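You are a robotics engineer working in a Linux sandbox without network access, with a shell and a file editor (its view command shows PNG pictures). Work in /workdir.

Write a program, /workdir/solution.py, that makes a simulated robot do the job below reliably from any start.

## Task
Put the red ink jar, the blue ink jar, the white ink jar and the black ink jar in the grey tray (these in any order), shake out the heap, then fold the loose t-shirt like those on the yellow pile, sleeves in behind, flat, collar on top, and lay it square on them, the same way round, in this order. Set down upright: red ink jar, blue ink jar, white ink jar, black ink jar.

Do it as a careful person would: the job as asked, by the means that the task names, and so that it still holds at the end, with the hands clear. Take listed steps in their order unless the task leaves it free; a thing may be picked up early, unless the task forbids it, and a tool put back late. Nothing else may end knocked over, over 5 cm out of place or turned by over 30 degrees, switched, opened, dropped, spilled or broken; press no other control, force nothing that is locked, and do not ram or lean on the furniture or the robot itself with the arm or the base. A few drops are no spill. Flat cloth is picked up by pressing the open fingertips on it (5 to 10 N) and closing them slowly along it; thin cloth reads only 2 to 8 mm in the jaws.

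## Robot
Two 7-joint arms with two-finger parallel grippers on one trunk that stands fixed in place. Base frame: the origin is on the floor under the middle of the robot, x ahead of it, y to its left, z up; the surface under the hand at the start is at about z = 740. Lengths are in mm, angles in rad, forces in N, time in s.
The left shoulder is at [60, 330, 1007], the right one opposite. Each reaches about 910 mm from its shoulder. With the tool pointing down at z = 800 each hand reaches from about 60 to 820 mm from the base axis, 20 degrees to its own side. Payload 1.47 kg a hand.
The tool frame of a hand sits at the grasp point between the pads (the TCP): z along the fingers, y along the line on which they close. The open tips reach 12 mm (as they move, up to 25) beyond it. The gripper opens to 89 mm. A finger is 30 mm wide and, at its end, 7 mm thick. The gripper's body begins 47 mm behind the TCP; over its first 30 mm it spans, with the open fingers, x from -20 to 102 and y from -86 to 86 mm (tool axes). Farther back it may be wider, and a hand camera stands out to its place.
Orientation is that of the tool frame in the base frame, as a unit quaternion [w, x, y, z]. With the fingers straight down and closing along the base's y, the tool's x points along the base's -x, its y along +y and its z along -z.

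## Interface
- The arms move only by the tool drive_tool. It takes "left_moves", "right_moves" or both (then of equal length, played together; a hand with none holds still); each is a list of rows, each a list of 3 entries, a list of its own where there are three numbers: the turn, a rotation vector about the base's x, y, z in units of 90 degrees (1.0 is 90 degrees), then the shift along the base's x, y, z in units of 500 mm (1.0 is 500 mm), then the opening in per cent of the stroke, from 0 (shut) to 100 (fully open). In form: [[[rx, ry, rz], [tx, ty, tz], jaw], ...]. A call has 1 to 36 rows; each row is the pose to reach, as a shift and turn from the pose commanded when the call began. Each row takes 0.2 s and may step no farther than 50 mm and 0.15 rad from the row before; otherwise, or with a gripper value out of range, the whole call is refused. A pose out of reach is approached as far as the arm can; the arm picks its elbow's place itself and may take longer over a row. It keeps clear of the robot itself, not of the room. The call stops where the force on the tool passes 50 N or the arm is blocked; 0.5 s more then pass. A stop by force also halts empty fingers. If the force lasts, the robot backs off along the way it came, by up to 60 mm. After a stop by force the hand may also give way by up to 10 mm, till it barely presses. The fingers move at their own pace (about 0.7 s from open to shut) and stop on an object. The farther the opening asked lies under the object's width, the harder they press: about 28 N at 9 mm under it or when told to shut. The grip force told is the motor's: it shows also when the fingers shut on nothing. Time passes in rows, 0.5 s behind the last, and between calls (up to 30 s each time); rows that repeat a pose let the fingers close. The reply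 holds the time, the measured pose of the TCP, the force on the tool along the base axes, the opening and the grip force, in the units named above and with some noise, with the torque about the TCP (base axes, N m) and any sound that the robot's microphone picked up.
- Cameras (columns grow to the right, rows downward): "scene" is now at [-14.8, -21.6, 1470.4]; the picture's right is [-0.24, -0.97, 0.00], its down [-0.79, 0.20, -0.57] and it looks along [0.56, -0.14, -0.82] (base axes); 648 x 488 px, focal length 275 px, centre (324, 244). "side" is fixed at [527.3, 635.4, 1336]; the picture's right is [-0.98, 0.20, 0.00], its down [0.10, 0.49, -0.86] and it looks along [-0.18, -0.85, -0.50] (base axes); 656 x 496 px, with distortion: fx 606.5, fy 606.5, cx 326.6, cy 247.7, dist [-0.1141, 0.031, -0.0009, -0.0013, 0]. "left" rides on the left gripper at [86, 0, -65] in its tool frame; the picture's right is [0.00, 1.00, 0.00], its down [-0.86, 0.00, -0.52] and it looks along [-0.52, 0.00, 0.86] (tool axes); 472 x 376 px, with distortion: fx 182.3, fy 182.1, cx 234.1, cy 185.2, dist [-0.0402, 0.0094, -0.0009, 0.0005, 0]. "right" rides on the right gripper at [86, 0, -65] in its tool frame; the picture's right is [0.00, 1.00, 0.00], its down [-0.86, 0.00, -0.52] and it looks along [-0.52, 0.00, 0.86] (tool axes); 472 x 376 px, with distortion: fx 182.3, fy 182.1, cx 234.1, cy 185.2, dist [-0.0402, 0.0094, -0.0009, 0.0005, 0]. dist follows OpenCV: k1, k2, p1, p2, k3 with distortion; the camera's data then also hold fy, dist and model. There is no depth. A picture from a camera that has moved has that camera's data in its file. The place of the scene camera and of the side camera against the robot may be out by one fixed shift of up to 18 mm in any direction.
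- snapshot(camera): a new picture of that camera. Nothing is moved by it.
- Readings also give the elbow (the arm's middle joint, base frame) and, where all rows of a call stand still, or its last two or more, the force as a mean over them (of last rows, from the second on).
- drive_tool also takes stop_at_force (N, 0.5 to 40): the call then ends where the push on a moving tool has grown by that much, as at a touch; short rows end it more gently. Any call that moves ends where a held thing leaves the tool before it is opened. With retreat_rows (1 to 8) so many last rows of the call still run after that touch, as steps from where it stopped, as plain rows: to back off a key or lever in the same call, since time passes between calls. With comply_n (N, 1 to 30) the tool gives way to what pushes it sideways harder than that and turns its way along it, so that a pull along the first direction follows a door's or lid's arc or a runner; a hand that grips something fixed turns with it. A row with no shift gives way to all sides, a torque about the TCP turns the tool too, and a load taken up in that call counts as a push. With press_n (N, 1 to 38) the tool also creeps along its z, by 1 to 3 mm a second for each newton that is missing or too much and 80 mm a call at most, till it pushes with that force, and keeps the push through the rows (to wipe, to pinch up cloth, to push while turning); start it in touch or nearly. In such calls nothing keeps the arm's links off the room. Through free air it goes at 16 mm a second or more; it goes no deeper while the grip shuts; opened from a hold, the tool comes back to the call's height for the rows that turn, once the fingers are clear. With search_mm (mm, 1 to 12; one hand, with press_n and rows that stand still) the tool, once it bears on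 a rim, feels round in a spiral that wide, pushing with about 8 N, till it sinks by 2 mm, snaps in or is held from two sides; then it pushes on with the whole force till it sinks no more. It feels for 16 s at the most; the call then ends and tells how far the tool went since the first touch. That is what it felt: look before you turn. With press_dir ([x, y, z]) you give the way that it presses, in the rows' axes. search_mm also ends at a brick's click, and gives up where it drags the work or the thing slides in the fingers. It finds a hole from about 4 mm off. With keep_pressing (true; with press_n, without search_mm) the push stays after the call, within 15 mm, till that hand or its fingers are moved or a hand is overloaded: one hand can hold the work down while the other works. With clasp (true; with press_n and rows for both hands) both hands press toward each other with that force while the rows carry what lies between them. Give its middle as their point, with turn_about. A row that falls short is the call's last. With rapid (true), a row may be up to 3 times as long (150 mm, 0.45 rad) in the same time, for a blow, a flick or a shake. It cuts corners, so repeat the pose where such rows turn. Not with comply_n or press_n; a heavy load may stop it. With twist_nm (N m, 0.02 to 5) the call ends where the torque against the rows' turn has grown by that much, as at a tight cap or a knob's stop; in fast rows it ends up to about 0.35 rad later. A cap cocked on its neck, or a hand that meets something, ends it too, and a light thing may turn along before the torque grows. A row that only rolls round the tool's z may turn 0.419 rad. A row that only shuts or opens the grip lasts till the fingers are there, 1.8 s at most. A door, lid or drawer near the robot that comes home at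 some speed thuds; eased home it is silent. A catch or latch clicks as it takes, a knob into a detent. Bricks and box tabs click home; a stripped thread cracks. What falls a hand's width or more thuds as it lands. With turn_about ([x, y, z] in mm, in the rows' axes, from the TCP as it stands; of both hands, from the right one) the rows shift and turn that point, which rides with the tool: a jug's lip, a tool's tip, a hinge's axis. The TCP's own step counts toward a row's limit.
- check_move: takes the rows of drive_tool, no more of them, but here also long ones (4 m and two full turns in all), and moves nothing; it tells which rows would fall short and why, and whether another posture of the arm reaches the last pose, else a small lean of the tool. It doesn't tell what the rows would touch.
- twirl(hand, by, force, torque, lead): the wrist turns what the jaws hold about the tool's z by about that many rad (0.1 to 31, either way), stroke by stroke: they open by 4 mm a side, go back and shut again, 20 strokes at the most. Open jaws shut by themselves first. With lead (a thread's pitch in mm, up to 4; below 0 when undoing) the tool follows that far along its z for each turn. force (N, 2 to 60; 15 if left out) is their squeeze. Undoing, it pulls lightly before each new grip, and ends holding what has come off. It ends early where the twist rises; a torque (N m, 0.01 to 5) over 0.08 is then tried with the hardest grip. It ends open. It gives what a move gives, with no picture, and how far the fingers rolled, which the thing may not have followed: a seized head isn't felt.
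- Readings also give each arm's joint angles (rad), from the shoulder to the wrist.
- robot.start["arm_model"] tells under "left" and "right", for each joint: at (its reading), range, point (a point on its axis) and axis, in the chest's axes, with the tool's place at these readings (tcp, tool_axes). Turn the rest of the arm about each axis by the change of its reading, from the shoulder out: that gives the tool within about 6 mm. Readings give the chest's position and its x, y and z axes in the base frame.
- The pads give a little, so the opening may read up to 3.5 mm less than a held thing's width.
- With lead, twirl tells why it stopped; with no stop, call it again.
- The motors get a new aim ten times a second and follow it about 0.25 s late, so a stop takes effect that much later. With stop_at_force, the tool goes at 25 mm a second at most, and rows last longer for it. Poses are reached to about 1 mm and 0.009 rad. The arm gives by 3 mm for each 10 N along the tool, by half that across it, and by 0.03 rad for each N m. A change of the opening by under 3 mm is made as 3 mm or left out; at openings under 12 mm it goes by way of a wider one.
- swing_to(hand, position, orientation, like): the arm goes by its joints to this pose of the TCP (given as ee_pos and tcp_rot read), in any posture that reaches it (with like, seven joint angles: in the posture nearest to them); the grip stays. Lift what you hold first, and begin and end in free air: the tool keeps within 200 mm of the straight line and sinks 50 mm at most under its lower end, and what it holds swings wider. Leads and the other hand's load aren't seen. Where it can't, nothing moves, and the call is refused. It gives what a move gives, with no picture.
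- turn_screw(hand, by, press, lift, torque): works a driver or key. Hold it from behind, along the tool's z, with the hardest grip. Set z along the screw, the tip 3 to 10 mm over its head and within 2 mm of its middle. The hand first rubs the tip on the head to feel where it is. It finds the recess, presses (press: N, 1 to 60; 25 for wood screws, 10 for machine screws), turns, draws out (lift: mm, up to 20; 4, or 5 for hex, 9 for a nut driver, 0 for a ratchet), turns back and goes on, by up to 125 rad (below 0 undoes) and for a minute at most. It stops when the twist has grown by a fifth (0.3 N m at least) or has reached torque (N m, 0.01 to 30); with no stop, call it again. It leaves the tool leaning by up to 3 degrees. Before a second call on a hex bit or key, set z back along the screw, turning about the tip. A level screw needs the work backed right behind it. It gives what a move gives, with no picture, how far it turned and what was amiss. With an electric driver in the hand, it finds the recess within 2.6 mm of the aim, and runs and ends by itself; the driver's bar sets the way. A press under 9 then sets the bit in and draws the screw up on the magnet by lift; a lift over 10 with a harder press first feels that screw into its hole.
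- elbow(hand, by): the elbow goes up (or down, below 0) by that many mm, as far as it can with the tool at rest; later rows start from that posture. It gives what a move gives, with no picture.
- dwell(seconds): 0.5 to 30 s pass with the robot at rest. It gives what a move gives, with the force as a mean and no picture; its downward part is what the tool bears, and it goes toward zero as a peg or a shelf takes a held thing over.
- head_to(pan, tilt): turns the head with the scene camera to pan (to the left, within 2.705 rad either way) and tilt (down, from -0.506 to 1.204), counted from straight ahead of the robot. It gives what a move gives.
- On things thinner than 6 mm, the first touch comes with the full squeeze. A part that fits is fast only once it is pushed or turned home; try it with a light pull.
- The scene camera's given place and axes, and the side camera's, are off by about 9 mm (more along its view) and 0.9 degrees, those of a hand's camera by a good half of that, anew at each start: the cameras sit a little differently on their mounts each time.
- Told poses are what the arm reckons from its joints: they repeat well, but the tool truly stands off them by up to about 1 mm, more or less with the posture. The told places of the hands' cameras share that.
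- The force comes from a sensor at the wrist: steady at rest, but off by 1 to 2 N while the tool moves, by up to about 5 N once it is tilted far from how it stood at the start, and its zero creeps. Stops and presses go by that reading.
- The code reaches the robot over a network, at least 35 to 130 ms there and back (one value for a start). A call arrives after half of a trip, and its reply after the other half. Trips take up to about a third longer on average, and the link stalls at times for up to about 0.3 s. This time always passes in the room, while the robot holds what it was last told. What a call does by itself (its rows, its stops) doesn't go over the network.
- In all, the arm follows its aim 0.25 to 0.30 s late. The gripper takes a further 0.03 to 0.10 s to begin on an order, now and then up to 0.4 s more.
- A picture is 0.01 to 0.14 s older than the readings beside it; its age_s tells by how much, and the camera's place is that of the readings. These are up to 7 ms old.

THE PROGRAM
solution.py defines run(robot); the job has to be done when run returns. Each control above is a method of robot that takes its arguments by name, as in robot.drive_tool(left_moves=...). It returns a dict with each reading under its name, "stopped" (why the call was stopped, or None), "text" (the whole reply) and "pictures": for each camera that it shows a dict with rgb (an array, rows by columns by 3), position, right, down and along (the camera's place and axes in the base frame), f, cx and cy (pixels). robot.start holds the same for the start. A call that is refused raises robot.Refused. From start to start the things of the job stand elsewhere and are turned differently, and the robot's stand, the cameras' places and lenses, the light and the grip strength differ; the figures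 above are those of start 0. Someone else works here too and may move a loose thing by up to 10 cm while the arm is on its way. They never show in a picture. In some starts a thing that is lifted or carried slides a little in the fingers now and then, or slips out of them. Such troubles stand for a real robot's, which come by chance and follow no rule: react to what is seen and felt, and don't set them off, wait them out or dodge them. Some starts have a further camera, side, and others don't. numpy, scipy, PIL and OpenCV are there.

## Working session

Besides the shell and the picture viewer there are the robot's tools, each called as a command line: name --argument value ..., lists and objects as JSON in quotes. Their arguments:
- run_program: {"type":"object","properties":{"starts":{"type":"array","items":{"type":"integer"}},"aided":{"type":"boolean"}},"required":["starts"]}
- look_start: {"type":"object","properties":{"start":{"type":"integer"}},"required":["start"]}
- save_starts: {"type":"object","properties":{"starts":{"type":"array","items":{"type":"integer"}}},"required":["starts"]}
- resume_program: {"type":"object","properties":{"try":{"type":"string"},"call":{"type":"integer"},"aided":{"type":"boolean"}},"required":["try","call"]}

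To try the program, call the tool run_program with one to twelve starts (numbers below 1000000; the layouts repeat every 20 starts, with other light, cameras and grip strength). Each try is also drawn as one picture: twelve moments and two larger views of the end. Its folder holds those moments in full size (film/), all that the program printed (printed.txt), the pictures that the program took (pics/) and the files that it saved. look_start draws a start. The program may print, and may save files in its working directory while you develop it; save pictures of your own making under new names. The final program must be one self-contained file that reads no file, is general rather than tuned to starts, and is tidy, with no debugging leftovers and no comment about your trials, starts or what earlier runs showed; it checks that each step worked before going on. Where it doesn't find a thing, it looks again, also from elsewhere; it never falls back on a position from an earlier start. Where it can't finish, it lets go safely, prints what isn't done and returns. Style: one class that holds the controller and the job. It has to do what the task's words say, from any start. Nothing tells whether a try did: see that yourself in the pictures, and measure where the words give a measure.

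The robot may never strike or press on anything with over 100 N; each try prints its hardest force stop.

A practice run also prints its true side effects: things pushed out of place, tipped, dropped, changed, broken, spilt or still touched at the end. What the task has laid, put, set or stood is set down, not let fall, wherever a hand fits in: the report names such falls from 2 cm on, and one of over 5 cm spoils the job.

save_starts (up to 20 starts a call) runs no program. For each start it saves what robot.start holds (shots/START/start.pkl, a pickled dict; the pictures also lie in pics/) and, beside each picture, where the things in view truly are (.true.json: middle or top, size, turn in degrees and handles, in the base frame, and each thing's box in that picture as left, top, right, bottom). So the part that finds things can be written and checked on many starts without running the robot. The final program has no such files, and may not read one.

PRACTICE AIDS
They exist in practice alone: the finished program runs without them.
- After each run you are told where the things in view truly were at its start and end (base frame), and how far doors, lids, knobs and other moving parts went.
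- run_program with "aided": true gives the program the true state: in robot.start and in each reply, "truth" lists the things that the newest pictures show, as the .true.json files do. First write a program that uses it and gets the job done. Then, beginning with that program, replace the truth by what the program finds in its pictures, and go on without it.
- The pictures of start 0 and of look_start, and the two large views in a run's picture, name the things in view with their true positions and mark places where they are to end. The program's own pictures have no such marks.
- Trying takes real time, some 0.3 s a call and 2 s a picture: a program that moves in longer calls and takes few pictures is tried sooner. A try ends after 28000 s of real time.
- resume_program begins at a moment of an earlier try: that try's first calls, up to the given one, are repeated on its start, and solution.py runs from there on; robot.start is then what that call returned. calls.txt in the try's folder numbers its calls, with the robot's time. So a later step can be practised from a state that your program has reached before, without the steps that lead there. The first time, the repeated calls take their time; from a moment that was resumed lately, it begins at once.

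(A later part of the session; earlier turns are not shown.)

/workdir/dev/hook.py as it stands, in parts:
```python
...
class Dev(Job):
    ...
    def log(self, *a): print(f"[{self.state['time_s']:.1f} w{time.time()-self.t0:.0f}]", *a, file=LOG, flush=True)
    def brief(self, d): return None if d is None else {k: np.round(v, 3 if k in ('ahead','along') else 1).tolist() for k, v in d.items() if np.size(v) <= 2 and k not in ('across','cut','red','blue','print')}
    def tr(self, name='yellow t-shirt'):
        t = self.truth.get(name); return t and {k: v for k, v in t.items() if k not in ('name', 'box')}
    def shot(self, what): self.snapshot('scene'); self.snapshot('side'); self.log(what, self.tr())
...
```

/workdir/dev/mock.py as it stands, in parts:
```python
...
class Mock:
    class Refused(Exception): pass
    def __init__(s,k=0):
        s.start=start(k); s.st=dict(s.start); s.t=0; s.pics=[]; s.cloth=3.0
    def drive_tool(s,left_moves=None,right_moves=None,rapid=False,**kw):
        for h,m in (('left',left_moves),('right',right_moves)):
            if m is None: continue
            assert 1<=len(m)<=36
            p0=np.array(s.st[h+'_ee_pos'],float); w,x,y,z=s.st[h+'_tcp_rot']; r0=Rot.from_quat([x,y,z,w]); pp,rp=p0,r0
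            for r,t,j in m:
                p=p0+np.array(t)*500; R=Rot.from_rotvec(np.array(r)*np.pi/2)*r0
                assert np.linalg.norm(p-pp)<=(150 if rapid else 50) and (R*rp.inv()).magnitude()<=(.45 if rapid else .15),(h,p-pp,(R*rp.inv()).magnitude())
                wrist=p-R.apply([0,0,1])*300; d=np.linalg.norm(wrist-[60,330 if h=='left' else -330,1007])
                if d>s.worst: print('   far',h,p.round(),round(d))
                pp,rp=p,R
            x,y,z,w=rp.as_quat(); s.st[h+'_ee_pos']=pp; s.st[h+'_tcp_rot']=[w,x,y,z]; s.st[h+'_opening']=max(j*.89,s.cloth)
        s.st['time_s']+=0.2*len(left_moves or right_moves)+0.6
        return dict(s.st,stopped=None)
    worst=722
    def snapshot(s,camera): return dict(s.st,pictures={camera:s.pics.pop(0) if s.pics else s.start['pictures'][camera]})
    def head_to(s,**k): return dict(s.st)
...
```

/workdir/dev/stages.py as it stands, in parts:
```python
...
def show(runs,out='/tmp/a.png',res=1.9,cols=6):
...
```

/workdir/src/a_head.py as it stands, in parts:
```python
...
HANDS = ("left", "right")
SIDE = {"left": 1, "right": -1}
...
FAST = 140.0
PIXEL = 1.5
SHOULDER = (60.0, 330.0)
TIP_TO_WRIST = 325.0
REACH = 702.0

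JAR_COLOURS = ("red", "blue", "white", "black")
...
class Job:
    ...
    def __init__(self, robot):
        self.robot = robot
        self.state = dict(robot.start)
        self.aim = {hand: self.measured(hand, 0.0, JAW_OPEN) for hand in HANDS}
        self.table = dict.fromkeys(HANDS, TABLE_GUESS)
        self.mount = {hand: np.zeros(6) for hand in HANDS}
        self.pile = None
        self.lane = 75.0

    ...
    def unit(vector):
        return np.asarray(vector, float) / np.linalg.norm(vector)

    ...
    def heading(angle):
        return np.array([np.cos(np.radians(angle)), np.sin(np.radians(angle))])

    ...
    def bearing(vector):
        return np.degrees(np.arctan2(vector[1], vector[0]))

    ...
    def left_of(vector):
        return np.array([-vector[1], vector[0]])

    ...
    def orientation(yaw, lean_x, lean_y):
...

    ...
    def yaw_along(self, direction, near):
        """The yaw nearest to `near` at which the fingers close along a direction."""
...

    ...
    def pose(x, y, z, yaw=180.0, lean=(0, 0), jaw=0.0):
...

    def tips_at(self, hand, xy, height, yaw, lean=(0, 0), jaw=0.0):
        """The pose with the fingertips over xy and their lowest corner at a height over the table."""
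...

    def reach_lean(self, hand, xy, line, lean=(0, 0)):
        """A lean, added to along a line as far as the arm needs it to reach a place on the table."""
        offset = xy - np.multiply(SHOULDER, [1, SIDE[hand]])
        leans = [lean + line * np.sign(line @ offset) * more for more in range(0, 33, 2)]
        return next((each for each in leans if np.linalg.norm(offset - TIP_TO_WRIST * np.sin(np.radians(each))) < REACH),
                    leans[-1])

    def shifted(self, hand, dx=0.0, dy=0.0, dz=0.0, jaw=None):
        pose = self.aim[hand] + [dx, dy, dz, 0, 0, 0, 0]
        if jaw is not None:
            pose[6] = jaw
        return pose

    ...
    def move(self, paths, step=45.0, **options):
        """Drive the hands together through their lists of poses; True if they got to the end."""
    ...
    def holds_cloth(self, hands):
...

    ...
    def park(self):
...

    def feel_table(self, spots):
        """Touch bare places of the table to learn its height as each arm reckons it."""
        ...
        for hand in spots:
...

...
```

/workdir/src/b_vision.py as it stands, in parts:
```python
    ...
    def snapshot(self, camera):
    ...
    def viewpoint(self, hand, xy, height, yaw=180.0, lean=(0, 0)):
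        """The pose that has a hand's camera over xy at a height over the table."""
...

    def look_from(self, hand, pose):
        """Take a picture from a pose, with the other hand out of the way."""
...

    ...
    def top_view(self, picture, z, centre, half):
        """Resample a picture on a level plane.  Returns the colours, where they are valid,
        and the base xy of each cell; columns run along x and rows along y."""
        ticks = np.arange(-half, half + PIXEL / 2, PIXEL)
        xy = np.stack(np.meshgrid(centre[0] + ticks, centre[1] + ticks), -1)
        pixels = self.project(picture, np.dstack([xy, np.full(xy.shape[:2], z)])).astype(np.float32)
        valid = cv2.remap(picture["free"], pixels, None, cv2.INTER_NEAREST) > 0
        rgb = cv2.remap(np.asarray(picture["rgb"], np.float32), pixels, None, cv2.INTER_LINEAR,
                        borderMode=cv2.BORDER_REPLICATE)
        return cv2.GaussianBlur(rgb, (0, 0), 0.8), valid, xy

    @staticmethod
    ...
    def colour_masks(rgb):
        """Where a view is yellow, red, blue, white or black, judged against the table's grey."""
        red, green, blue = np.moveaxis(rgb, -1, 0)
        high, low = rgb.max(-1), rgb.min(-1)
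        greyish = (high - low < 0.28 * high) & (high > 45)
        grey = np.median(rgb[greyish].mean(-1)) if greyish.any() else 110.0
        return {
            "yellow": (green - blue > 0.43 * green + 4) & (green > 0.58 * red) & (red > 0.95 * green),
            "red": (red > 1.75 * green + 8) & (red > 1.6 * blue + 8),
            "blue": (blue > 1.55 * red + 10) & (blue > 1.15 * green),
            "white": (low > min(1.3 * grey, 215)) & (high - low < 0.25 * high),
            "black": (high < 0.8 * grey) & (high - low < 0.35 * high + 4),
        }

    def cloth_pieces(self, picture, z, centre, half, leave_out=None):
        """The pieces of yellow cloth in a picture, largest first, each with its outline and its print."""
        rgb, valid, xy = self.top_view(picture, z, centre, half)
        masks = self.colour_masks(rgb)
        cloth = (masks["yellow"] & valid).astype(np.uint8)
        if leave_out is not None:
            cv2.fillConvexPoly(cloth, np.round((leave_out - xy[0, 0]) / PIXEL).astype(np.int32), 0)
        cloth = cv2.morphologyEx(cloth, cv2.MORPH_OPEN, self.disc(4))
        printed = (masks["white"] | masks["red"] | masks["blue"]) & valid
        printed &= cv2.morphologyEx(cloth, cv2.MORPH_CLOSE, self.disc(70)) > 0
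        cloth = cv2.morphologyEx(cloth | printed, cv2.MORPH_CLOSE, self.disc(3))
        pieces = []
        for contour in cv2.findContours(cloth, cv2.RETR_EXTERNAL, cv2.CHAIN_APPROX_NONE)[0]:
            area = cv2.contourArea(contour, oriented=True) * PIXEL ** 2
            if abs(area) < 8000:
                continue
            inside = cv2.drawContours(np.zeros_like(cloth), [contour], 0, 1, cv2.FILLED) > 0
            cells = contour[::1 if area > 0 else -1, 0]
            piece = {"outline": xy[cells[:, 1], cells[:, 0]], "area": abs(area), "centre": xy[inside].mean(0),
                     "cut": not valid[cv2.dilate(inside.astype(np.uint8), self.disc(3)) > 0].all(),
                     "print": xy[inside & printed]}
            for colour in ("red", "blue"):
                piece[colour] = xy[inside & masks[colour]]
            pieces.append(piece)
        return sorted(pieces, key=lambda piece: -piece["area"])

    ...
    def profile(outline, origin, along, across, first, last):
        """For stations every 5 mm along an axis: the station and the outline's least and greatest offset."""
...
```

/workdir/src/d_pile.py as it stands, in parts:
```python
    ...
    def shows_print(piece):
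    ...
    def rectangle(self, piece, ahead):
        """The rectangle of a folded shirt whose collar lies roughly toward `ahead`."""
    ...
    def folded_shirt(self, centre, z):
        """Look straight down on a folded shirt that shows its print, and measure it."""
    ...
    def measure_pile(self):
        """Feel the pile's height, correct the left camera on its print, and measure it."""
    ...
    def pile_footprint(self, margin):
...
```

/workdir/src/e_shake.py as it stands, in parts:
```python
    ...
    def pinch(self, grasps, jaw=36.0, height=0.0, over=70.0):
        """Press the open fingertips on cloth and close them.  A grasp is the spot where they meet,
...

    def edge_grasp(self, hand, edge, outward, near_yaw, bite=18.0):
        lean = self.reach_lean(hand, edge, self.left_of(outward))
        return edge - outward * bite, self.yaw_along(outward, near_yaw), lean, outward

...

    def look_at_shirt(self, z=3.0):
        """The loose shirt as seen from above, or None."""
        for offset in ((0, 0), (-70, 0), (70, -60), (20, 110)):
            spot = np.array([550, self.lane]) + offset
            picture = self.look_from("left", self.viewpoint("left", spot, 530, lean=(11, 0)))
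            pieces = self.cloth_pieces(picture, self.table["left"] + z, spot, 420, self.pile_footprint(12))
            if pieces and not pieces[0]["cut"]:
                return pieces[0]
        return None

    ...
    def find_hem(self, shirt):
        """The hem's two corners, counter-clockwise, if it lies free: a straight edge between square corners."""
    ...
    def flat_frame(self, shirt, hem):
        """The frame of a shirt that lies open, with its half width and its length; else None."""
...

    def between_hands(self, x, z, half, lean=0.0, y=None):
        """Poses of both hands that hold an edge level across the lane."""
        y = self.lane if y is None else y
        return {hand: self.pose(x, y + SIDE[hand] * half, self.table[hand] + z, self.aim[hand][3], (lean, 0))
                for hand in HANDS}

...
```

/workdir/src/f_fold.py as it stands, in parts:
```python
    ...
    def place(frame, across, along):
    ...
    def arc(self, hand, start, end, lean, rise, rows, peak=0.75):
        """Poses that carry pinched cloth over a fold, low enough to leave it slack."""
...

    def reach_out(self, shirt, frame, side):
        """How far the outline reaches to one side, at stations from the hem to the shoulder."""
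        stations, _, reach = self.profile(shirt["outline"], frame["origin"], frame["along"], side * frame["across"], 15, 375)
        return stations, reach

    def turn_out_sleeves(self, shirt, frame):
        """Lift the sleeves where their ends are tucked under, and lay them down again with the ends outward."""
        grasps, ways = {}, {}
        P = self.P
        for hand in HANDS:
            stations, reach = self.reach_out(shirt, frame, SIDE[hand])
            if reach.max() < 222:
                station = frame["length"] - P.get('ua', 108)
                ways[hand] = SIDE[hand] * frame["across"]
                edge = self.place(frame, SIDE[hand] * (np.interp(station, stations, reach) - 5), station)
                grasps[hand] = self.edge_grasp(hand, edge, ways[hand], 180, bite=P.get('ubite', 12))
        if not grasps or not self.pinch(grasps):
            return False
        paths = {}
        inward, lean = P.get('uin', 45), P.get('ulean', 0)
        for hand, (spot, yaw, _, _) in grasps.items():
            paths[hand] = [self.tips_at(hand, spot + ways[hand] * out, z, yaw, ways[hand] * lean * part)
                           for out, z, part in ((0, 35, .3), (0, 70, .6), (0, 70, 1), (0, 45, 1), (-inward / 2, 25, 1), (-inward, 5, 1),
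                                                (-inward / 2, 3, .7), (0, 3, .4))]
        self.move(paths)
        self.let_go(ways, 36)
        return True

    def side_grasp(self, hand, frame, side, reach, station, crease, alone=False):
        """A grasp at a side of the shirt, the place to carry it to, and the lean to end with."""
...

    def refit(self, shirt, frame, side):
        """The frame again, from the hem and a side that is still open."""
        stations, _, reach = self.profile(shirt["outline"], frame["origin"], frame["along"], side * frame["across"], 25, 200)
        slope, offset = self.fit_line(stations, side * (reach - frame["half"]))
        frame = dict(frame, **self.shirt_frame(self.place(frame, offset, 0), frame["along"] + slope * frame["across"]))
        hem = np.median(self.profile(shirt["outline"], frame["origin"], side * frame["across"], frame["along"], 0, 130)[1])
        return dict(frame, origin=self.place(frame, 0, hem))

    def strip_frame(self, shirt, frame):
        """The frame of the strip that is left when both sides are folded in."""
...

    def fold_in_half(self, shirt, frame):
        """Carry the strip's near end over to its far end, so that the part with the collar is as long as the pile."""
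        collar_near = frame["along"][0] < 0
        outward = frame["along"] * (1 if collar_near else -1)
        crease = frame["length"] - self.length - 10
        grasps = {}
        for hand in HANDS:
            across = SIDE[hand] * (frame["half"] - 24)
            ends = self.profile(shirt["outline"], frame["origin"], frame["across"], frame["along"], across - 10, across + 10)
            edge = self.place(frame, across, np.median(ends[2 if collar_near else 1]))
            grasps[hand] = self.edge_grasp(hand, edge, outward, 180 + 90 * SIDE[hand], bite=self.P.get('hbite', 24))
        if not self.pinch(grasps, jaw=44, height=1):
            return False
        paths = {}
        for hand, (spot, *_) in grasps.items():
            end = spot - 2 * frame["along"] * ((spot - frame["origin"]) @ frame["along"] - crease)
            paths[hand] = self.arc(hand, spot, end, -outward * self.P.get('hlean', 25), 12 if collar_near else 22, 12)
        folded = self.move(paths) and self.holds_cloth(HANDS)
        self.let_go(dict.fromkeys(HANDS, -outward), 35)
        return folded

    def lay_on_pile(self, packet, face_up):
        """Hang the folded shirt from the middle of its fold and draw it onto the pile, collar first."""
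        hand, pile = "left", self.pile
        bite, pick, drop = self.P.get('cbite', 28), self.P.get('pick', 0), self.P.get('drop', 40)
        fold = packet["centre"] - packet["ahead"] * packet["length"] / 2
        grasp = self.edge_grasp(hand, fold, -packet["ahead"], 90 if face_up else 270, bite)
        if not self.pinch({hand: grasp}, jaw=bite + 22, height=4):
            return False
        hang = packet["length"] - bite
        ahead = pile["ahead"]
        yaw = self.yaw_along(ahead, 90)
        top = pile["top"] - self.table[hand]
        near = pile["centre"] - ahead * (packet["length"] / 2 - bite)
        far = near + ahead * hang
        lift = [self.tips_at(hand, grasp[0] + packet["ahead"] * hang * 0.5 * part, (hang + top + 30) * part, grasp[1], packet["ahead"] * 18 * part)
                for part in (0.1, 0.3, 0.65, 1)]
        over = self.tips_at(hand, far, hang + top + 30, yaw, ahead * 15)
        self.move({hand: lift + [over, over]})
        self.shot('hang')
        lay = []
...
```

View /tmp/a.png

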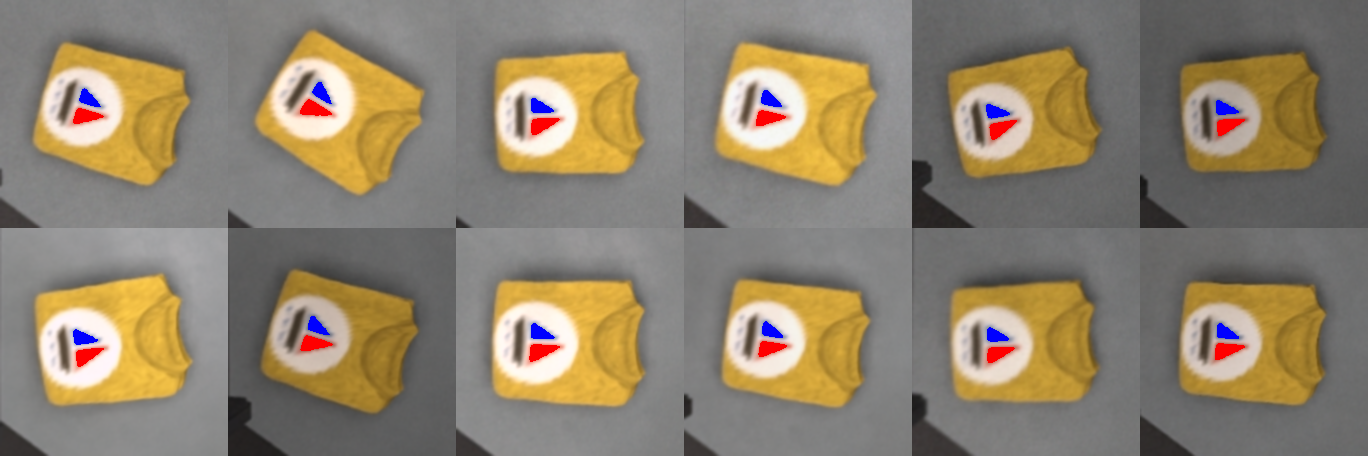

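```bash
cd /workdir; mkdir -p old; cp -r src old/src009; cat dev/ed.py; python - <<'E'
import sys; sys.path.insert(0,'dev')
import re
def sub(f,a,b):
    s=open(f).read(); assert s.count(a)==1,(f,a,s.count(a)); open(f,'w').write(s.replace(a,b))
def between(f,a,b,new):
    s=open(f).read(); i=s.index(a); j=s.index(b,i) if b else len(s); open(f,'w').write(s[:i]+new+s[j:])
A='src/a_head.py'
sub(A,'''SHOULDER = (60.0, 330.0)
TIP_TO_WRIST = 325.0
REACH = 702.0
''','''SHOULDER = (60.0, 330.0, 1007.0)
TIP_TO_WRIST = 272.0
WRIST_OFFSET = 76.0
REACH = 632.0
''')
between(A,'    def reach_lean','    def shifted','''    def tips(self, hand):
        """Where a hand's fingertips are: their xy, and their lowest corner's height over the table."""
        aim = self.aim[hand]
        offset = aim[:3] - self.tips_at(hand, np.zeros(2), 0, aim[3], aim[4:6], aim[6])[:3]
        return offset[:2], offset[2]

    def reaches(self, hand, xy, height, lean):
        """Whether an arm is long enough to put its fingertips at a place with a lean."""
        fingers = self.orientation(0, *lean).apply([0, 0, 1])
        shoulder = np.multiply(SHOULDER, [1, SIDE[hand], 1])
        wrist = np.array([*xy, self.table[hand] + height]) - TIP_TO_WRIST * fingers - shoulder
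        return np.hypot(wrist @ fingers, np.linalg.norm(np.cross(wrist, fingers)) - WRIST_OFFSET) < REACH

    def reach_lean(self, hand, xy, height=0.0, lean=(0, 0), line=None, most=40):
        """A lean, added to as far as the arm needs it to reach a place: along a line, or away from the shoulder."""
        offset = xy - np.multiply(SHOULDER[:2], [1, SIDE[hand]])
        line = self.unit(offset) if line is None else line * np.sign(line @ offset)
        leans = [lean + line * more for more in range(most + 1)]
        return next((each for each in leans if self.reaches(hand, xy, height, each)), leans[-1])

''')
B='src/b_vision.py'
sub(B,'''        """Resample a picture on a level plane.  Returns the colours, where they are valid,
        and the base xy of each cell; columns run along x and rows along y."""''','''        """Resample a picture on a level plane.  Returns the colours, scaled so that the table's grey is 1,
        where they are valid, and the base xy of each cell; columns run along x and rows along y."""''')
sub(B,'''        return cv2.GaussianBlur(rgb, (0, 0), 0.8), valid, xy
''','''        rgb = cv2.GaussianBlur(rgb, (0, 0), 0.8)
        greyish = valid & (np.ptp(rgb, axis=-1) < 0.33 * rgb.max(-1)) & (rgb.max(-1) > 70)
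        return rgb / (np.median(rgb[greyish], 0) if greyish.any() else 120), valid, xy
''')
between(B,'        """Where a view is yellow','    def cloth_pieces','''        """Where a top view is yellow, red, blue, white or black."""
        red, green, blue = np.moveaxis(rgb, -1, 0)
        high, low = rgb.max(-1), rgb.min(-1)
        return {
            "yellow": (green - blue > 0.41 * green + 0.03) & (green > 0.58 * red) & (red > 0.95 * green),
            "red": (red > 1.7 * green + 0.06) & (red > 1.5 * blue + 0.06),
            "blue": (blue > 1.25 * red + 0.04) & (blue > 1.06 * green),
            "white": (low > 1.3) & (high - low < 0.25 * high),
            "black": (high < 0.8) & (high - low < 0.35 * high + 0.03),
        }

''')
Ee='src/e_shake.py'
between(Ee,'    def edge_grasp','    def look_at_shirt','''    def edge_grasp(self, hand, edge, outward, near_yaw, bite=18.0, lean=(0, 0)):
        lean = self.reach_lean(hand, edge, lean=lean, line=self.left_of(outward), most=32)
        return edge - outward * bite, self.yaw_along(outward, near_yaw), lean, outward

    def let_go(self, ways, jaw=30.0, back=10.0):
        """Open the fingers and draw each hand away to the side on which the cloth's edge is to fall."""
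        paths = {}
        for hand, way in ways.items():
            xy, height = self.tips(hand)
            paths[hand] = [self.tips_at(hand, xy + way * (jaw / 2 + away), height + rise, self.aim[hand][3],
                                        self.aim[hand][4:6], jaw)
                           for away, rise in ((0, 1), (0, 1), (back, 22), (back, 65))]
        self.move(paths)

    def take_edge(self, grasps, turn, **options):
        """Pinch both ends of an edge that is turned by an angle from lying across the lane."""
        self.grip_yaw = {hand: grasp[1] - turn for hand, grasp in grasps.items()}
        return self.pinch(grasps, **options)

    def holding(self, middle, height, half, turn=0.0, lean=0.0):
        """Poses of both hands on an edge that is turned by an angle from lying across the lane."""
        poses = {}
        for hand in HANDS:
            xy = np.array(middle) + SIDE[hand] * half * self.heading(90 + turn)
            tilt = self.reach_lean(hand, xy, height, lean * self.heading(turn))
            poses[hand] = self.tips_at(hand, xy, height, self.grip_yaw[hand] + turn, tilt)
        return poses

    def sweep(self, stages, step=45.0):
        """Take both hands through their stages; True if they got through and still hold the cloth."""
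        return self.move({hand: [stage[hand] for stage in stages] for hand in HANDS}, step) and self.holds_cloth(HANDS)

''')
between(Ee,'    def between_hands',None,'''    def farthest_ends(self, shirt):
        """The two points of an outline that lie farthest apart, the left one first."""
        hull = cv2.convexHull(shirt["outline"].astype(np.float32))[:, 0].astype(float)
        spans = np.linalg.norm(hull[:, None] - hull, axis=-1)
        return sorted(hull[list(np.unravel_index(spans.argmax(), spans.shape))], key=lambda xy: -xy[1])

    def print_side(self, shirt, left):
        """1 if the print shows with its red sail toward `left`, -1 if the other way round, 0 if it does not show."""
        return self.shows_print(shirt) and np.sign((shirt["red"].mean(0) - shirt["blue"].mean(0)) @ left)

    def stretch_by_ends(self, ends, bite):
        """Take two ends of the shirt, lift them and draw them apart till it is taut; returns half the span."""
        line = self.unit(ends[0] - ends[1])
        turn = (self.bearing(line) + 90) % 360 - 180
        grasps = {hand: self.edge_grasp(hand, end, SIDE[hand] * line, 180 + turn, bite) for hand, end in zip(HANDS, ends)}
        if not self.take_edge(grasps, turn, jaw=bite + 7, height=3, over=130):
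            return None
        middle, half = np.mean(ends, 0), max(np.linalg.norm(ends[0] - ends[1]) / 2 - bite, 110)
        self.sweep([self.holding(middle + ([520, self.lane] - middle) * part, 280 * part ** 0.5, half, turn * (1 - part))
                    for part in (0.25, 0.5, 0.75, 1)], 80)
        self.move({hand: [self.shifted(hand, dy=SIDE[hand] * (260 - half))] for hand in HANDS}, 5, stop_at_force=4)
        return (self.tips("left")[0][1] - self.tips("right")[0][1]) / 2 - 5

    def faces_away(self):
        """Whether the head's camera sees that the shirt between the hands has its back to the robot."""
        xy, height = self.tips("left")
        pieces = self.cloth_pieces(self.snapshot("scene"), self.table["left"] + height - 60, (xy[0], self.lane), 170)
        self.log('  sails', [(len(p['red']), len(p['blue']), self.print_side(p, [0, 1])) for p in pieces])
        return bool(pieces) and self.print_side(pieces[0], [0, 1]) < 0

    def change_hands(self):
        """Turn the stretched shirt by a quarter and set it down; returns its ends for the opposite hands."""
        line = self.lane - 85
        self.sweep([self.holding((530, line + 160 * turn / 90), 290, 168, turn) for turn in (0, 30, 60, 90)]
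                   + [self.holding((535, line + 40 * steps), 8 + 68 * steps, 168, 90) for steps in (3, 2, 1, 0)], 80)
        spots = [self.tips(hand)[0] for hand in HANDS[::-1]]
        self.let_go({hand: np.array([-SIDE[hand], 0]) for hand in HANDS})
        shirt = self.look_at_shirt()
        if shirt is None:
            return None
        near = [shirt["outline"][np.linalg.norm(shirt["outline"] - spot, axis=1) < 70] for spot in spots]
        if not all(map(len, near)):
            return None
        return [points[(way * points[:, 0]).argmax()] for way, points in zip((1, -1), near)]

    def spread_by_ends(self, ends, turn_round=False):
        """Stretch and shake the shirt between two of its ends, and lay it down with its print up."""
        half = self.stretch_by_ends(ends, 38)
        if half and (turn_round or self.faces_away()):
            ends = self.change_hands()
            half = ends and self.stretch_by_ends(ends, self.P.get('tbite', 30))
        if not half:
            return
        high, low = (self.holding((375, self.lane), height, half) for height in (365, 305))
        lay = [self.holding((385 + 40 * i, self.lane), 315 - 43.3 * i, half - 3 * i) for i in range(7)]
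        last = [self.holding((x, self.lane), height, half - 20) for x, height in ((650, 32), (675, 10))]
        self.sweep([high, high, low, high, high] + lay + last, 80)
        self.let_go({hand: np.array([0, SIDE[hand]]) for hand in HANDS}, back=0)

    def turn_over_by_hem(self, hem, face_up):
        """Hang the shirt from its hem, shake it, and lay it along the lane on its other face."""
        corners = dict(zip(HANDS, hem if face_up else hem[::-1]))
        line = self.unit(corners["left"] - corners["right"])
        outward = -self.left_of(self.unit(hem[1] - hem[0]))
        turn = (self.bearing(line) + 90) % 360 - 180
        grasps = {hand: self.edge_grasp(hand, corner - SIDE[hand] * line * 14, outward, (90 if turn > 25 else 270) + turn)
                  for hand, corner in corners.items()}
        if not self.take_edge(grasps, turn):
            return
        middle, half = np.mean(hem, 0), np.linalg.norm(hem[1] - hem[0]) / 2 - 13
        lift = [self.holding(middle + ([500, self.lane] - middle) * part, 5 + 200 * part, half, turn * (1 - part))
                for part in (0.25, 0.5, 0.75, 1)]
        way = 1 if face_up else -1
        stations = [(570, 465), (570, 425), (570, 465), (570, 465), (510, 465), (460, 465), (410, 465), (377, 455), (353, 445),
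                    (330, 435), (330, 435), (340, 417), (350, 400), (385, 372)]
        stations += [(420 + 270 * i / 7, 345 - 295 * i / 7) for i in range(8)] + [(712, 28), (733, 7)]
        self.sweep(lift + [self.holding((540 + way * (x - 540), self.lane), height, half, lean=10 * way * (way > 0 or height < 200))
                           for x, height in stations], 90)
        self.let_go(dict.fromkeys(HANDS, np.array([way, 0.0])))

    def sleeves_out(self, shirt, frame):
        return all(self.reach_out(shirt, frame, side)[1].max() > frame["half"] + 55 for side in (1, -1))

    def shake_out(self):
        """Work the heap until the shirt lies open along the lane, face down and with its collar near."""
        turns = 0
        for _ in range(10):
            shirt = self.look_at_shirt()
            if shirt is None:
                return None
            hem = self.find_hem(shirt)
            if hem is None:
                self.spread_by_ends(self.farthest_ends(shirt))
                continue
            left = self.unit(hem[0] - hem[1])
            face_up = self.print_side(shirt, left) > 0
            frame = None if self.shows_print(shirt) else self.flat_frame(shirt, hem)
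            if frame and frame["along"][0] < -0.97 and (turns > 2 or self.sleeves_out(shirt, frame)):
                return shirt, frame
            if left[1] * (1 if face_up else -1) > -0.1:
                self.turn_over_by_hem(hem, face_up)
                turns += 1
            else:
                sides = shirt["outline"] @ (left * np.sign(left[1]))
                self.spread_by_ends(shirt["outline"][[sides.argmax(), sides.argmin()]], turn_round=True)
        return None

''')
sub(A,"        self.pile = None\n","        self.grip_yaw = dict.fromkeys(HANDS, 180.0)\n        self.pile = None\n")
F='src/f_fold.py'
between(F,'    def turn_out_sleeves','    def refit','''    def side_grasp(self, hand, frame, side, reach, station, crease):
        """A grasp at a side of the shirt, the place to carry it to, and the lean to end with."""
        outward, ahead = side * frame["across"], -frame["along"]
        P = self.P
        if hand == "right" and side > 0 and P.get('left') == 'cross':
            grasp = self.place(frame, side * (reach - 14), station), self.yaw_along(ahead, 270), outward * 28, np.zeros(2)
            travel, flip = 2 * (reach - 14 - P.get('eff', 20) - crease), P.get('rflip', 8)
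        else:
            grasp = self.edge_grasp(hand, self.place(frame, side * reach, station), outward, 180, lean=ahead * 22 * (hand == "left"))
            travel, flip = 2 * (reach - 18 - crease), P.get('hemflip', 0) if hand == "left" else P.get('sflip', 20)
        end = grasp[0] - outward * travel
        lean = outward * (grasp[2] @ outward + flip) + ahead * 22 * (hand == "left")
        return grasp, end, self.reach_lean(hand, end - 30 * outward, lean=lean, line=ahead)

    def fold_side(self, shirt, frame, side, crease):
        """Fold one side in with its sleeve: the left hand has the hem's corner, the right one the sleeve."""
        stations, reach = self.reach_out(shirt, frame, side)
        tip = reach[stations > 250].max()
        sleeve = np.median(stations[(stations > 250) & (reach > tip - 6)])
        ends = {"left": (np.median(reach[stations < 40]), 18), "right": (tip - 3, sleeve)}
        self.log('  ends', np.round(list(ends.values())).tolist())
        plans = {hand: self.side_grasp(hand, frame, side, *end, crease) for hand, end in ends.items()}
        rise = {"left": 7, "right": 10 if side < 0 else 15}
        paths = {hand: self.arc(hand, grasp, end, lean, rise[hand], 8) for hand, (grasp, end, lean) in plans.items()}
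        if side > 0 and self.P.get('left') == 'stag':
            self.move({"left": [self.pose(480, 560, self.table["left"] + 260, jaw=36)]}, FAST)
            if not self.pinch({"right": plans["right"][0]}):
                return False
            grasp, end, lean = plans["right"]
            paths["right"] = self.arc("right", grasp, end, lean, rise["right"], 8, early=4)
            paths["right"][0] = paths["right"][1]
            self.move({"right": paths["right"][:1]})
            self.move({"left": [self.tips_at("left", plans["left"][0][0], 150, *plans["left"][0][1:3], 36)]}, FAST)
            if not self.pinch({"left": plans["left"][0]}):
                self.let_go({"right": side * frame["across"]})
                return False
        elif not self.pinch({hand: plan[0] for hand, plan in plans.items()}):
            return False
        folded = self.move(paths) and self.holds_cloth(HANDS)
        self.let_go(dict.fromkeys(HANDS, -side * frame["across"]))
        return folded

''')
between(F,'    def arc','    def reach_out','''    def arc(self, hand, grasp, end, lean, rise, rows, early=1):
        """Poses that carry pinched cloth over a fold, low enough to leave it slack."""
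        start, yaw, first_lean, _ = grasp
        peak = 0.375 * np.linalg.norm(end - start)
        poses = []
        for part in np.arange(1, rows + 1) / rows:
            done = (part + np.sin(np.pi * part / 2) ** 2) / 2
            poses.append(self.tips_at(hand, start + (end - start) * done, peak * np.sin(np.pi * part) + rise * part,
                                      yaw, first_lean + (lean - first_lean) * min(1, early * done)))
        return poses

''')
between(F,'    def fold_in_half',None,'''    def fold_in_half(self, shirt, frame):
        """Carry the strip's collar over to its hem, so that the part with the collar is as long as the pile."""
        outward = frame["along"]
        crease = frame["length"] - self.length - 10
        grasps = {}
        for hand in HANDS:
            across = SIDE[hand] * (frame["half"] - 24)
            ends = self.profile(shirt["outline"], frame["origin"], frame["across"], frame["along"], across - 10, across + 10)
            edge = self.place(frame, across, np.median(ends[2]))
            grasps[hand] = self.edge_grasp(hand, edge, outward, 180 + 90 * SIDE[hand], bite=self.P.get('hbite', 24))
        if not self.pinch(grasps, jaw=44, height=1):
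            return False
        paths = {}
        for hand, grasp in grasps.items():
            end = grasp[0] - 2 * outward * ((grasp[0] - frame["origin"]) @ outward - crease)
            lean = self.reach_lean(hand, end - 30 * outward, lean=-outward * self.P.get('hlean', 25), line=outward)
            paths[hand] = self.arc(hand, grasp, end, lean, 12, 12)
        folded = self.move(paths) and self.holds_cloth(HANDS)
        self.let_go(dict.fromkeys(HANDS, -outward), 35)
        return folded

    def lay_on_pile(self, packet):
        """Hang the folded shirt from the corners of its fold and draw it onto the pile, collar first."""
        P, pile = self.P, self.pile
        bite, half = P.get('cbite', 28), packet["width"] / 2 - P.get('cin', 22)
        fold = packet["centre"] - packet["ahead"] * packet["length"] / 2
        turn = self.bearing(packet["ahead"])
        grasps = {hand: self.edge_grasp(hand, fold + SIDE[hand] * half * self.left_of(packet["ahead"]), -packet["ahead"],
                                        180 + 90 * SIDE[hand], bite) for hand in HANDS}
        if not self.take_edge(grasps, turn, jaw=bite + 22, height=P.get('cheight', 4)):
            return False
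        hang, top = packet["length"] - bite, pile["top"] - self.table["left"]
        high = hang + top + 25
        start = fold + packet["ahead"] * bite
        stages = [self.holding(start + packet["ahead"] * hang * 0.4 * part, high * part, half, turn, 15 * part)
                  for part in (0.1, 0.3, 0.65, 1)]
        self.sweep(stages)
        self.shot('hang')
        ahead, turn = pile["ahead"], self.bearing(pile["ahead"])
        near = pile["centre"] - ahead * (packet["length"] / 2 - bite)
        aside = self.left_of(ahead)
        run = hang + P.get('over', 0)
        while run > hang / 2 and not self.reaches("right", near + ahead * run - aside * half, hang + top,
                                                  self.reach_lean("right", near + ahead * run - aside * half, hang + top, ahead * 15)):
            run -= 5
        self.log('  run', round(run), round(hang))
        over = self.holding(near + ahead * run, high, half, turn, 15)
        self.sweep([over, over])
        self.shot('over')
        stages = []
        for part in np.arange(0, 11) / 10:
            bulge = P.get('bulge', 0.3) * part * (1 - part)
            stages.append(self.holding(near + ahead * min(run, max(run, hang) * (1 - part - bulge)), top + 4 + hang * (1 - part + bulge), half, turn,
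                                       15 + (P.get('drop', 20) - 15) * part))
        laid = self.sweep(stages)
        self.shot('down')
        self.let_go(dict.fromkeys(HANDS, -ahead), 30, back=P.get('back', 15))
        return laid

''')
E
cat > dev/x.py <<'E'
    def run(self):
        P = self.P
        self.state.update(self.robot.head_to(pan=0.1, tilt=0.85))
        self.park()
        self.feel_table({'left': np.array([350., 230]), 'right': np.array([350., -40])})
        self.log('table', self.table)
        self.log('pile', self.measure_pile(), self.mount['left'].round(2), self.brief(self.pile), self.tr('folded yellow t-shirt'))
        self.lane = P.get('lane', self.pile_footprint(0)[2][1] - 272)
        self.log('lane', self.lane)
        self.length = P.get('len', 219)
        shirt, frame = self.shake_out()
        self.log('flat', self.brief(frame), self.tr())
        crease = P.get('crease', 93)
        for side in (-1, 1):
            for _ in range(2):
                ok = self.fold_side(shirt, frame, side, crease)
                shirt = self.look_at_shirt(5)
                frame = self.refit(shirt, frame, 1) if side < 0 or not ok else self.strip_frame(shirt, frame)
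                self.log('side', side, ok, self.brief(frame), self.tr())
                if ok: break
        self.snapshot('side')
        ok = self.fold_in_half(shirt, frame)
        shirt = self.look_at_shirt(12)
        ahead = -frame['along']
        packet = self.rectangle(shirt, self.rectangle(shirt, ahead)['ahead'])
        self.log('half', ok, self.brief(packet), self.tr())
        self.snapshot('side')
        ok = self.lay_on_pile(packet)
        res = self.folded_shirt(self.pile['centre'], self.pile['top'] + 10)
        self.log('laid', ok, self.brief(res), self.tr(), self.tr('folded yellow t-shirt'))
        self.park(); self.snapshot('scene')
        self.look_from('right', self.viewpoint('right', self.pile['centre'] + [-30, -250], 200, 260, (8, 36)))
        self.park()

E
cat > dev/params.py <<'E'
PARAMS = {0: dict(), 1: dict(left='stag'), 2: dict(left='cross'), 3: dict(left='stag', hemflip=12, over=25), 8: dict(hemflip=12, sflip=5, cbite=36), 10: dict(left='cross', drop=35), 12: dict(left='stag', sflip=30, drop=35, cbite=36),
          4: dict(lane=85), 6: dict(left='stag', over=25), 7: dict(left='cross', tbite=38), 9: dict(left='stag', hemflip=25), 11: dict(tbite=22, hlean=15)}

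E
cat > dev/t_mock.py <<'E'
import sys; sys.path.insert(0,'/workdir/dev')
from mock import *
J=solution.Dev(Mock(0)); J.length=219; J.lane=60; J.park()
half=[(160,0),(160,250),(190,262),(240,332),(178,365),(50,421),(0,402)]
pts=half+[(-u,a) for u,a in half[-2::-1]]
def mk(o,al):
    al=np.array(al,float); ac=np.array([al[1],-al[0]]); Q=np.array([np.array(o)+u*ac+a*al for u,a in pts])
    return {'outline':np.concatenate([np.linspace(Q[i],Q[(i+1)%len(Q)],int(np.linalg.norm(Q[i]-Q[(i+1)%len(Q)])/1.5),endpoint=False) for i in range(len(Q))])}
J.look_at_shirt=lambda z=3: {'outline':np.array([[730.,-25],[340,-25]])}
for away in (0,1):
    J.faces_away=lambda: away
    J.spread_by_ends([np.array([470.,180]),np.array([590.,-20])]); J.park()
s=mk((400,68),(1,0)); J.turn_over_by_hem(J.find_hem(s),True); J.park()
s=mk((755,60),(-1,0)); h=J.find_hem(s); f=J.flat_frame(s,h); print(J.brief(f), J.sleeves_out(s,f))
J.turn_over_by_hem(h,False); J.park()
for left in ('edge','cross','stag'):
    J.P={'left':left}
    for side in(-1,1): print(side,J.fold_side(s,f,side,93)); J.park()
print(J.fold_in_half(s,dict(f,half=93))); J.park()
for c,a in(((505,425),3),((525,430),24),((490,410),-13)):
    J.pile=dict(centre=np.array(c,float),ahead=J.heading(a),top=780)
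    print(J.lay_on_pile(dict(centre=np.array([670,60.]),ahead=np.array([1.,0]),length=219,width=185))); J.park()
E
python - <<'E'
s=open('/workdir/dev/mock.py').read()
s=s.replace("wrist=p-R.apply([0,0,1])*300; d=np.linalg.norm(wrist-[60,330 if h=='left' else -330,1007])","fz=R.apply([0,0,1]); w_=p-fz*247-[60,330 if h=='left' else -330,1007]; d=np.hypot(w_@fz,np.linalg.norm(np.cross(w_,fz))-76)").replace("worst=722","worst=642")
open('/workdir/dev/mock.py','w').write(s)
E
sh dev/build.sh; python dev/t_mock.py; cut -c1-200 /tmp/mock/log.txt | sed -e 's/F\[[^]]*\]//g; s/ g0\.[0-9]*//g; s/ o[0-9.]*//g' | grep -v park | cut -c1-150
```

```text
def sub(f,a,b):
    f='/workdir/'+f; s=open(f).read(); assert s.count(a)==1,(f,a,s.count(a)); open(f,'w').write(s.replace(a,b))
def between(f,a,b,new):
    f='/workdir/'+f; s=open(f).read(); i=s.index(a); j=s.index(b,i) if b else len(s); open(f,'w').write(s[:i]+new+s[j:])
   far right [718. -25. 775.] 645
   far right [718. -25. 775.] 645
   far right [728. -25. 796.] 655
   far right [728. -25. 839.] 658
{'half': 160.0, 'origin': [755.0, 60.0], 'along': [-1.0, 0.0], 'length': 421.0} True
-1 True
1 True
-1 True
1 True
-1 True
1 True
True
True
True
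True
[4.0 w0]     pinch<take_edgek | L [478, 167, 781, 211, 0, 0]  | R [582, -7, 781, 211, 0, 0]   
[5.8 w0]     pinch<take_edgek | L [490, 147, 768, 211, 0, 0]  | R [570, 13, 768, 211, 0, 0]   
[7.4 w0]     stretch_by_ends<spread_by_endsk | L [520, 170, 1045, 180, 0, 0]  | R [520, -50, 1045, 180, 0, 0]   
[14.0 w0]     stretch_by_ends<spread_by_endsk | L [520, 320, 1045, 180, 0, 0]  | R [520, -200, 1045, 180, 0, 0]   
[17.8 w0]     spread_by_ends<<module>k | L [675, 295, 775, 180, 0, 0]  | R [675, -175, 775, 180, 0, 0]   
[19.2 w0]     let_go<spread_by_endsk | L [675, 310, 840, 180, 0, 0]  | R [675, -190, 840, 180, 0, 0]   
[22.0 w0]     pinch<take_edgek | L [478, 167, 781, 211, 0, 0]  | R [582, -7, 781, 211, 0, 0]   
[23.8 w0]     pinch<take_edgek | L [490, 147, 768, 211, 0, 0]  | R [570, 13, 768, 211, 0, 0]   
[25.4 w0]     stretch_by_ends<spread_by_endsk | L [520, 170, 1045, 180, 0, 0]  | R [520, -50, 1045, 180, 0, 0]   
[32.0 w0]     stretch_by_ends<spread_by_endsk | L [520, 320, 1045, 180, 0, 0]  | R [520, -200, 1045, 180, 0, 0]   
[35.4 w0]     change_hands<spread_by_endsk | L [367, -25, 773, 270, 0, 0]  | R [703, -25, 773, 270, 1, 0]   
[36.8 w0]     let_go<change_handsk | L [342, -25, 838, 270, 0, 0]  | R [728, -25, 839, 270, 1, 0]   
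[39.4 w0]     pinch<take_edgek | L [718, -13, 785, 90, 0, -30]  | R [352, -25, 782, 90, 0, 0]   
[41.2 w0]     pinch<take_edgek | L [700, -12, 771, 90, 0, -30]  | R [370, -25, 768, 90, 0, 0]   
[43.4 w0]     stretch_by_ends<spread_by_endsk | L [520, 225, 1045, 180, 0, 0]  | R [520, -105, 1045, 180, 0, 0]   
[47.8 w0]     stretch_by_ends<spread_by_endsk | L [520, 320, 1045, 180, 0, 0]  | R [520, -200, 1045, 180, 0, 0]   
[51.6 w0]     spread_by_ends<<module>k | L [675, 295, 775, 180, 0, 0]  | R [675, -175, 775, 180, 0, 0]   
[53.0 w0]     let_go<spread_by_endsk | L [675, 310, 840, 180, 0, 0]  | R [675, -190, 840, 180, 0, 0]   
[54.4 w0]   hem [[400.0, 228.0], [400.0, -92.0]] {} None
[56.2 w0]     pinch<take_edgek | L [400, 214, 779, 270, 0, 0]  | R [400, -78, 779, 270, 0, 0]   
[58.0 w0]     pinch<take_edgek | L [418, 214, 765, 270, 0, 0]  | R [418, -78, 765, 270, 0, 0]   
[64.6 w0]     turn_over_by_hem<<module>k | L [729, 207, 773, 270, 10, 0]  | R [729, -87, 773, 270, 10, 0]   
[66.0 w0]     let_go<turn_over_by_hemk | L [754, 207, 840, 270, 10, 0]  | R [754, -87, 840, 270, 10, 0]   
[67.8 w0]   hem [[755.0, -100.0], [755.0, 220.0]] {} None
[69.6 w0]     pinch<take_edgek | L [755, 206, 779, 270, 0, 0]  | R [755, -97, 782, 270, 0, 25]   
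[71.4 w0]     pinch<take_edgek | L [737, 206, 765, 270, 0, 0]  | R [737, -97, 768, 270, 0, 25]   
[78.2 w0]     turn_over_by_hem<<module>k | L [351, 207, 773, 270, -10, 0]  | R [351, -87, 773, 270, -10, 0]   
[79.6 w0]     let_go<turn_over_by_hemk | L [326, 207, 840, 270, -10, 0]  | R [326, -87, 840, 270, -10, 0]   
[81.4 w0]   ends [[160.0, 18.0], [236.0, 330.0]]
[83.0 w0]     pinch<fold_sidek | L [725, -100, 782, 180, 28, 0]  | R [425, -176, 779, 180, 0, 0]   
[84.8 w0]     pinch<fold_sidek | L [725, -82, 768, 180, 28, 0]  | R [425, -158, 765, 180, 0, 0]   
[87.0 w0]     fold_side<<module>k | L [728, 16, 775, 180, 22, 0]  | R [425, 101, 775, 180, 0, -20]   
[88.4 w0]     let_go<fold_sidek | L [727, 41, 840, 180, 22, 0]  | R [425, 126, 846, 180, 0, -20]   
[90.0 w0]   ends [[160.0, 18.0], [236.0, 330.0]]
[91.8 w0]     pinch<fold_sidek | L [728, 220, 782, 180, 22, 0]  | R [422, 296, 780, 180, 8, 0]   
[93.6 w0]     pinch<fold_sidek | L [728, 202, 768, 180, 22, 0]  | R [421, 278, 767, 180, 8, 0]   
[95.8 w0]     fold_side<<module>k | L [728, 104, 775, 180, 22, 0]  | R [425, 19, 780, 180, 0, 20]   
[97.2 w0]     let_go<fold_sidek | L [727, 79, 840, 180, 22, 0]  | R [425, -6, 851, 180, 0, 20]   
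[98.6 w0]   ends [[160.0, 18.0], [236.0, 330.0]]
[100.2 w0]     pinch<fold_sidek | L [725, -100, 782, 180, 28, 0]  | R [425, -176, 779, 180, 0, 0]   
[102.0 w0]     pinch<fold_sidek | L [725, -82, 768, 180, 28, 0]  | R [425, -158, 765, 180, 0, 0]   
[104.2 w0]     fold_side<<module>k | L [728, 16, 775, 180, 22, 0]  | R [425, 101, 775, 180, 0, -20]   
[105.6 w0]     let_go<fold_sidek | L [727, 41, 840, 180, 22, 0]  | R [425, 126, 846, 180, 0, -20]   
[107.2 w0]   ends [[160.0, 18.0], [236.0, 330.0]]
[109.0 w0]     pinch<fold_sidek | L [728, 220, 782, 180, 22, 0]  | R [425, 270, 782, 270, 0, 28]   
[110.8 w0]     pinch<fold_sidek | L [728, 202, 768, 180, 22, 0]  | R [425, 270, 768, 270, 0, 28]   
[113.0 w0]     fold_side<<module>k | L [728, 104, 775, 180, 22, 0]  | R [425, 49, 783, 270, 0, 36]   
[114.4 w0]     let_go<fold_sidek | L [727, 79, 840, 180, 22, 0]  | R [425, 24, 848, 270, 0, 36]   
[116.2 w0]   ends [[160.0, 18.0], [236.0, 330.0]]
[117.8 w0]     pinch<fold_sidek | L [725, -100, 782, 180, 28, 0]  | R [425, -176, 779, 180, 0, 0]   
[119.6 w0]     pinch<fold_sidek | L [725, -82, 768, 180, 28, 0]  | R [425, -158, 765, 180, 0, 0]   
[121.8 w0]     fold_side<<module>k | L [728, 16, 775, 180, 22, 0]  | R [425, 101, 775, 180, 0, -20]   
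[123.2 w0]     let_go<fold_sidek | L [727, 41, 840, 180, 22, 0]  | R [425, 126, 846, 180, 0, -20]   
[124.8 w0]   ends [[160.0, 18.0], [236.0, 330.0]]
[125.8 w0]     fold_side<<module>k | L [480, 560, 1000, 180, 0, 0]   
[127.6 w0]     pinch<fold_sidek | R [422, 296, 780, 180, 8, 0]   
[129.4 w0]     pinch<fold_sidek | R [421, 278, 767, 180, 8, 0]   
[130.6 w0]     fold_side<<module>k | R [424, 222, 836, 180, 2, 16]   
[132.0 w0]     fold_side<<module>k | L [728, 202, 918, 180, 22, 0]   
[133.0 w0]     pinch<fold_sidek | L [728, 220, 782, 180, 22, 0]   
[134.8 w0]     pinch<fold_sidek | L [728, 202, 768, 180, 22, 0]   
[137.0 w0]     fold_side<<module>k | L [728, 104, 775, 180, 22, 0]  | R [425, 19, 780, 180, 0, 20]   
[138.4 w0]     let_go<fold_sidek | L [727, 79, 840, 180, 22, 0]  | R [425, -6, 851, 180, 0, 20]   
[141.6 w0]     pinch<fold_in_halfk | L [344, 129, 779, 270, 0, 0]  | R [344, -9, 779, 90, 0, 0]   
[143.4 w0]     pinch<fold_in_halfk | L [366, 129, 766, 270, 0, 0]  | R [366, -9, 766, 90, 0, 0]   
[146.4 w0]     fold_in_half<<module>k | L [750, 129, 777, 270, 25, 0]  | R [750, -9, 777, 90, 25, 0]   
[147.8 w0]     let_go<fold_in_halfk | L [777, 129, 849, 270, 25, 0]  | R [777, -9, 849, 90, 25, 0]   
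[151.4 w0]     pinch<take_edgek | L [564, 130, 781, 270, 0, 0]  | R [564, -10, 781, 90, 0, 0]   
[153.2 w0]     pinch<take_edgek | L [588, 130, 769, 270, 0, 0]  | R [588, -10, 769, 90, 0, 0]   
[155.6 w0]     lay_on_pile<<module>k | L [658, 130, 1022, 270, 15, 0]  | R [658, -10, 1022, 90, 15, 0]   
[155.6 w0] hang None
[155.6 w0]   run 181 191
[158.2 w0]     lay_on_pile<<module>k | L [594, 500, 1022, 273, 15, 1]  | R [593, 347, 1021, 93, 40, 32]   
[158.2 w0]ver None
[161.0 w0]     lay_on_pile<<module>k | L [411, 491, 809, 273, 20, 1]  | R [418, 348, 810, 93, 23, 6]   
[161.0 w0] down None
[162.4 w0]     let_go<lay_on_pilek | L [381, 489, 880, 273, 20, 1]  | R [388, 346, 881, 93, 23, 6]   
[166.0 w0]     pinch<take_edgek | L [564, 130, 781, 270, 0, 0]  | R [564, -10, 781, 90, 0, 0]   
[167.8 w0]     pinch<take_edgek | L [588, 130, 769, 270, 0, 0]  | R [588, -10, 769, 90, 0, 0]   
[170.2 w0]     lay_on_pile<<module>k | L [658, 130, 1022, 270, 15, 0]  | R [658, -10, 1022, 90, 15, 0]   
[170.2 w0] hang None
[170.2 w0]   run 121 191
[172.8 w0]     lay_on_pile<<module>k | L [526, 508, 1022, 294, 14, 6]  | R [576, 367, 1019, 114, 38, 38]   
[172.8 w0]ver None
[175.6 w0]     lay_on_pile<<module>k | L [414, 458, 809, 294, 18, 8]  | R [471, 329, 809, 114, 19, 9]   
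[175.6 w0] down None
[177.0 w0]     let_go<lay_on_pilek | L [387, 446, 880, 294, 18, 8]  | R [444, 316, 880, 114, 19, 9]   
[180.8 w0]     pinch<take_edgek | L [564, 130, 781, 270, 0, 0]  | R [564, -10, 781, 90, 0, 0]   
[182.6 w0]     pinch<take_edgek | L [588, 130, 769, 270, 0, 0]  | R [588, -10, 769, 90, 0, 0]   
[185.0 w0]     lay_on_pile<<module>k | L [658, 130, 1022, 270, 15, 0]  | R [658, -10, 1022, 90, 15, 0]   
[185.0 w0] hang None
[185.0 w0]   run 191 191
[187.4 w0]     lay_on_pile<<module>k | L [606, 456, 1022, 257, 15, -3]  | R [567, 309, 1024, 77, 33, 20]   
[187.4 w0]ver None
[190.2 w0]     lay_on_pile<<module>k | L [418, 499, 809, 257, 19, -4]  | R [385, 358, 811, 77, 24, 4]   
[190.2 w0] down None
[191.6 w0]     let_go<lay_on_pilek | L [389, 506, 880, 257, 19, -4]  | R [355, 364, 882, 77, 24, 4]   
```

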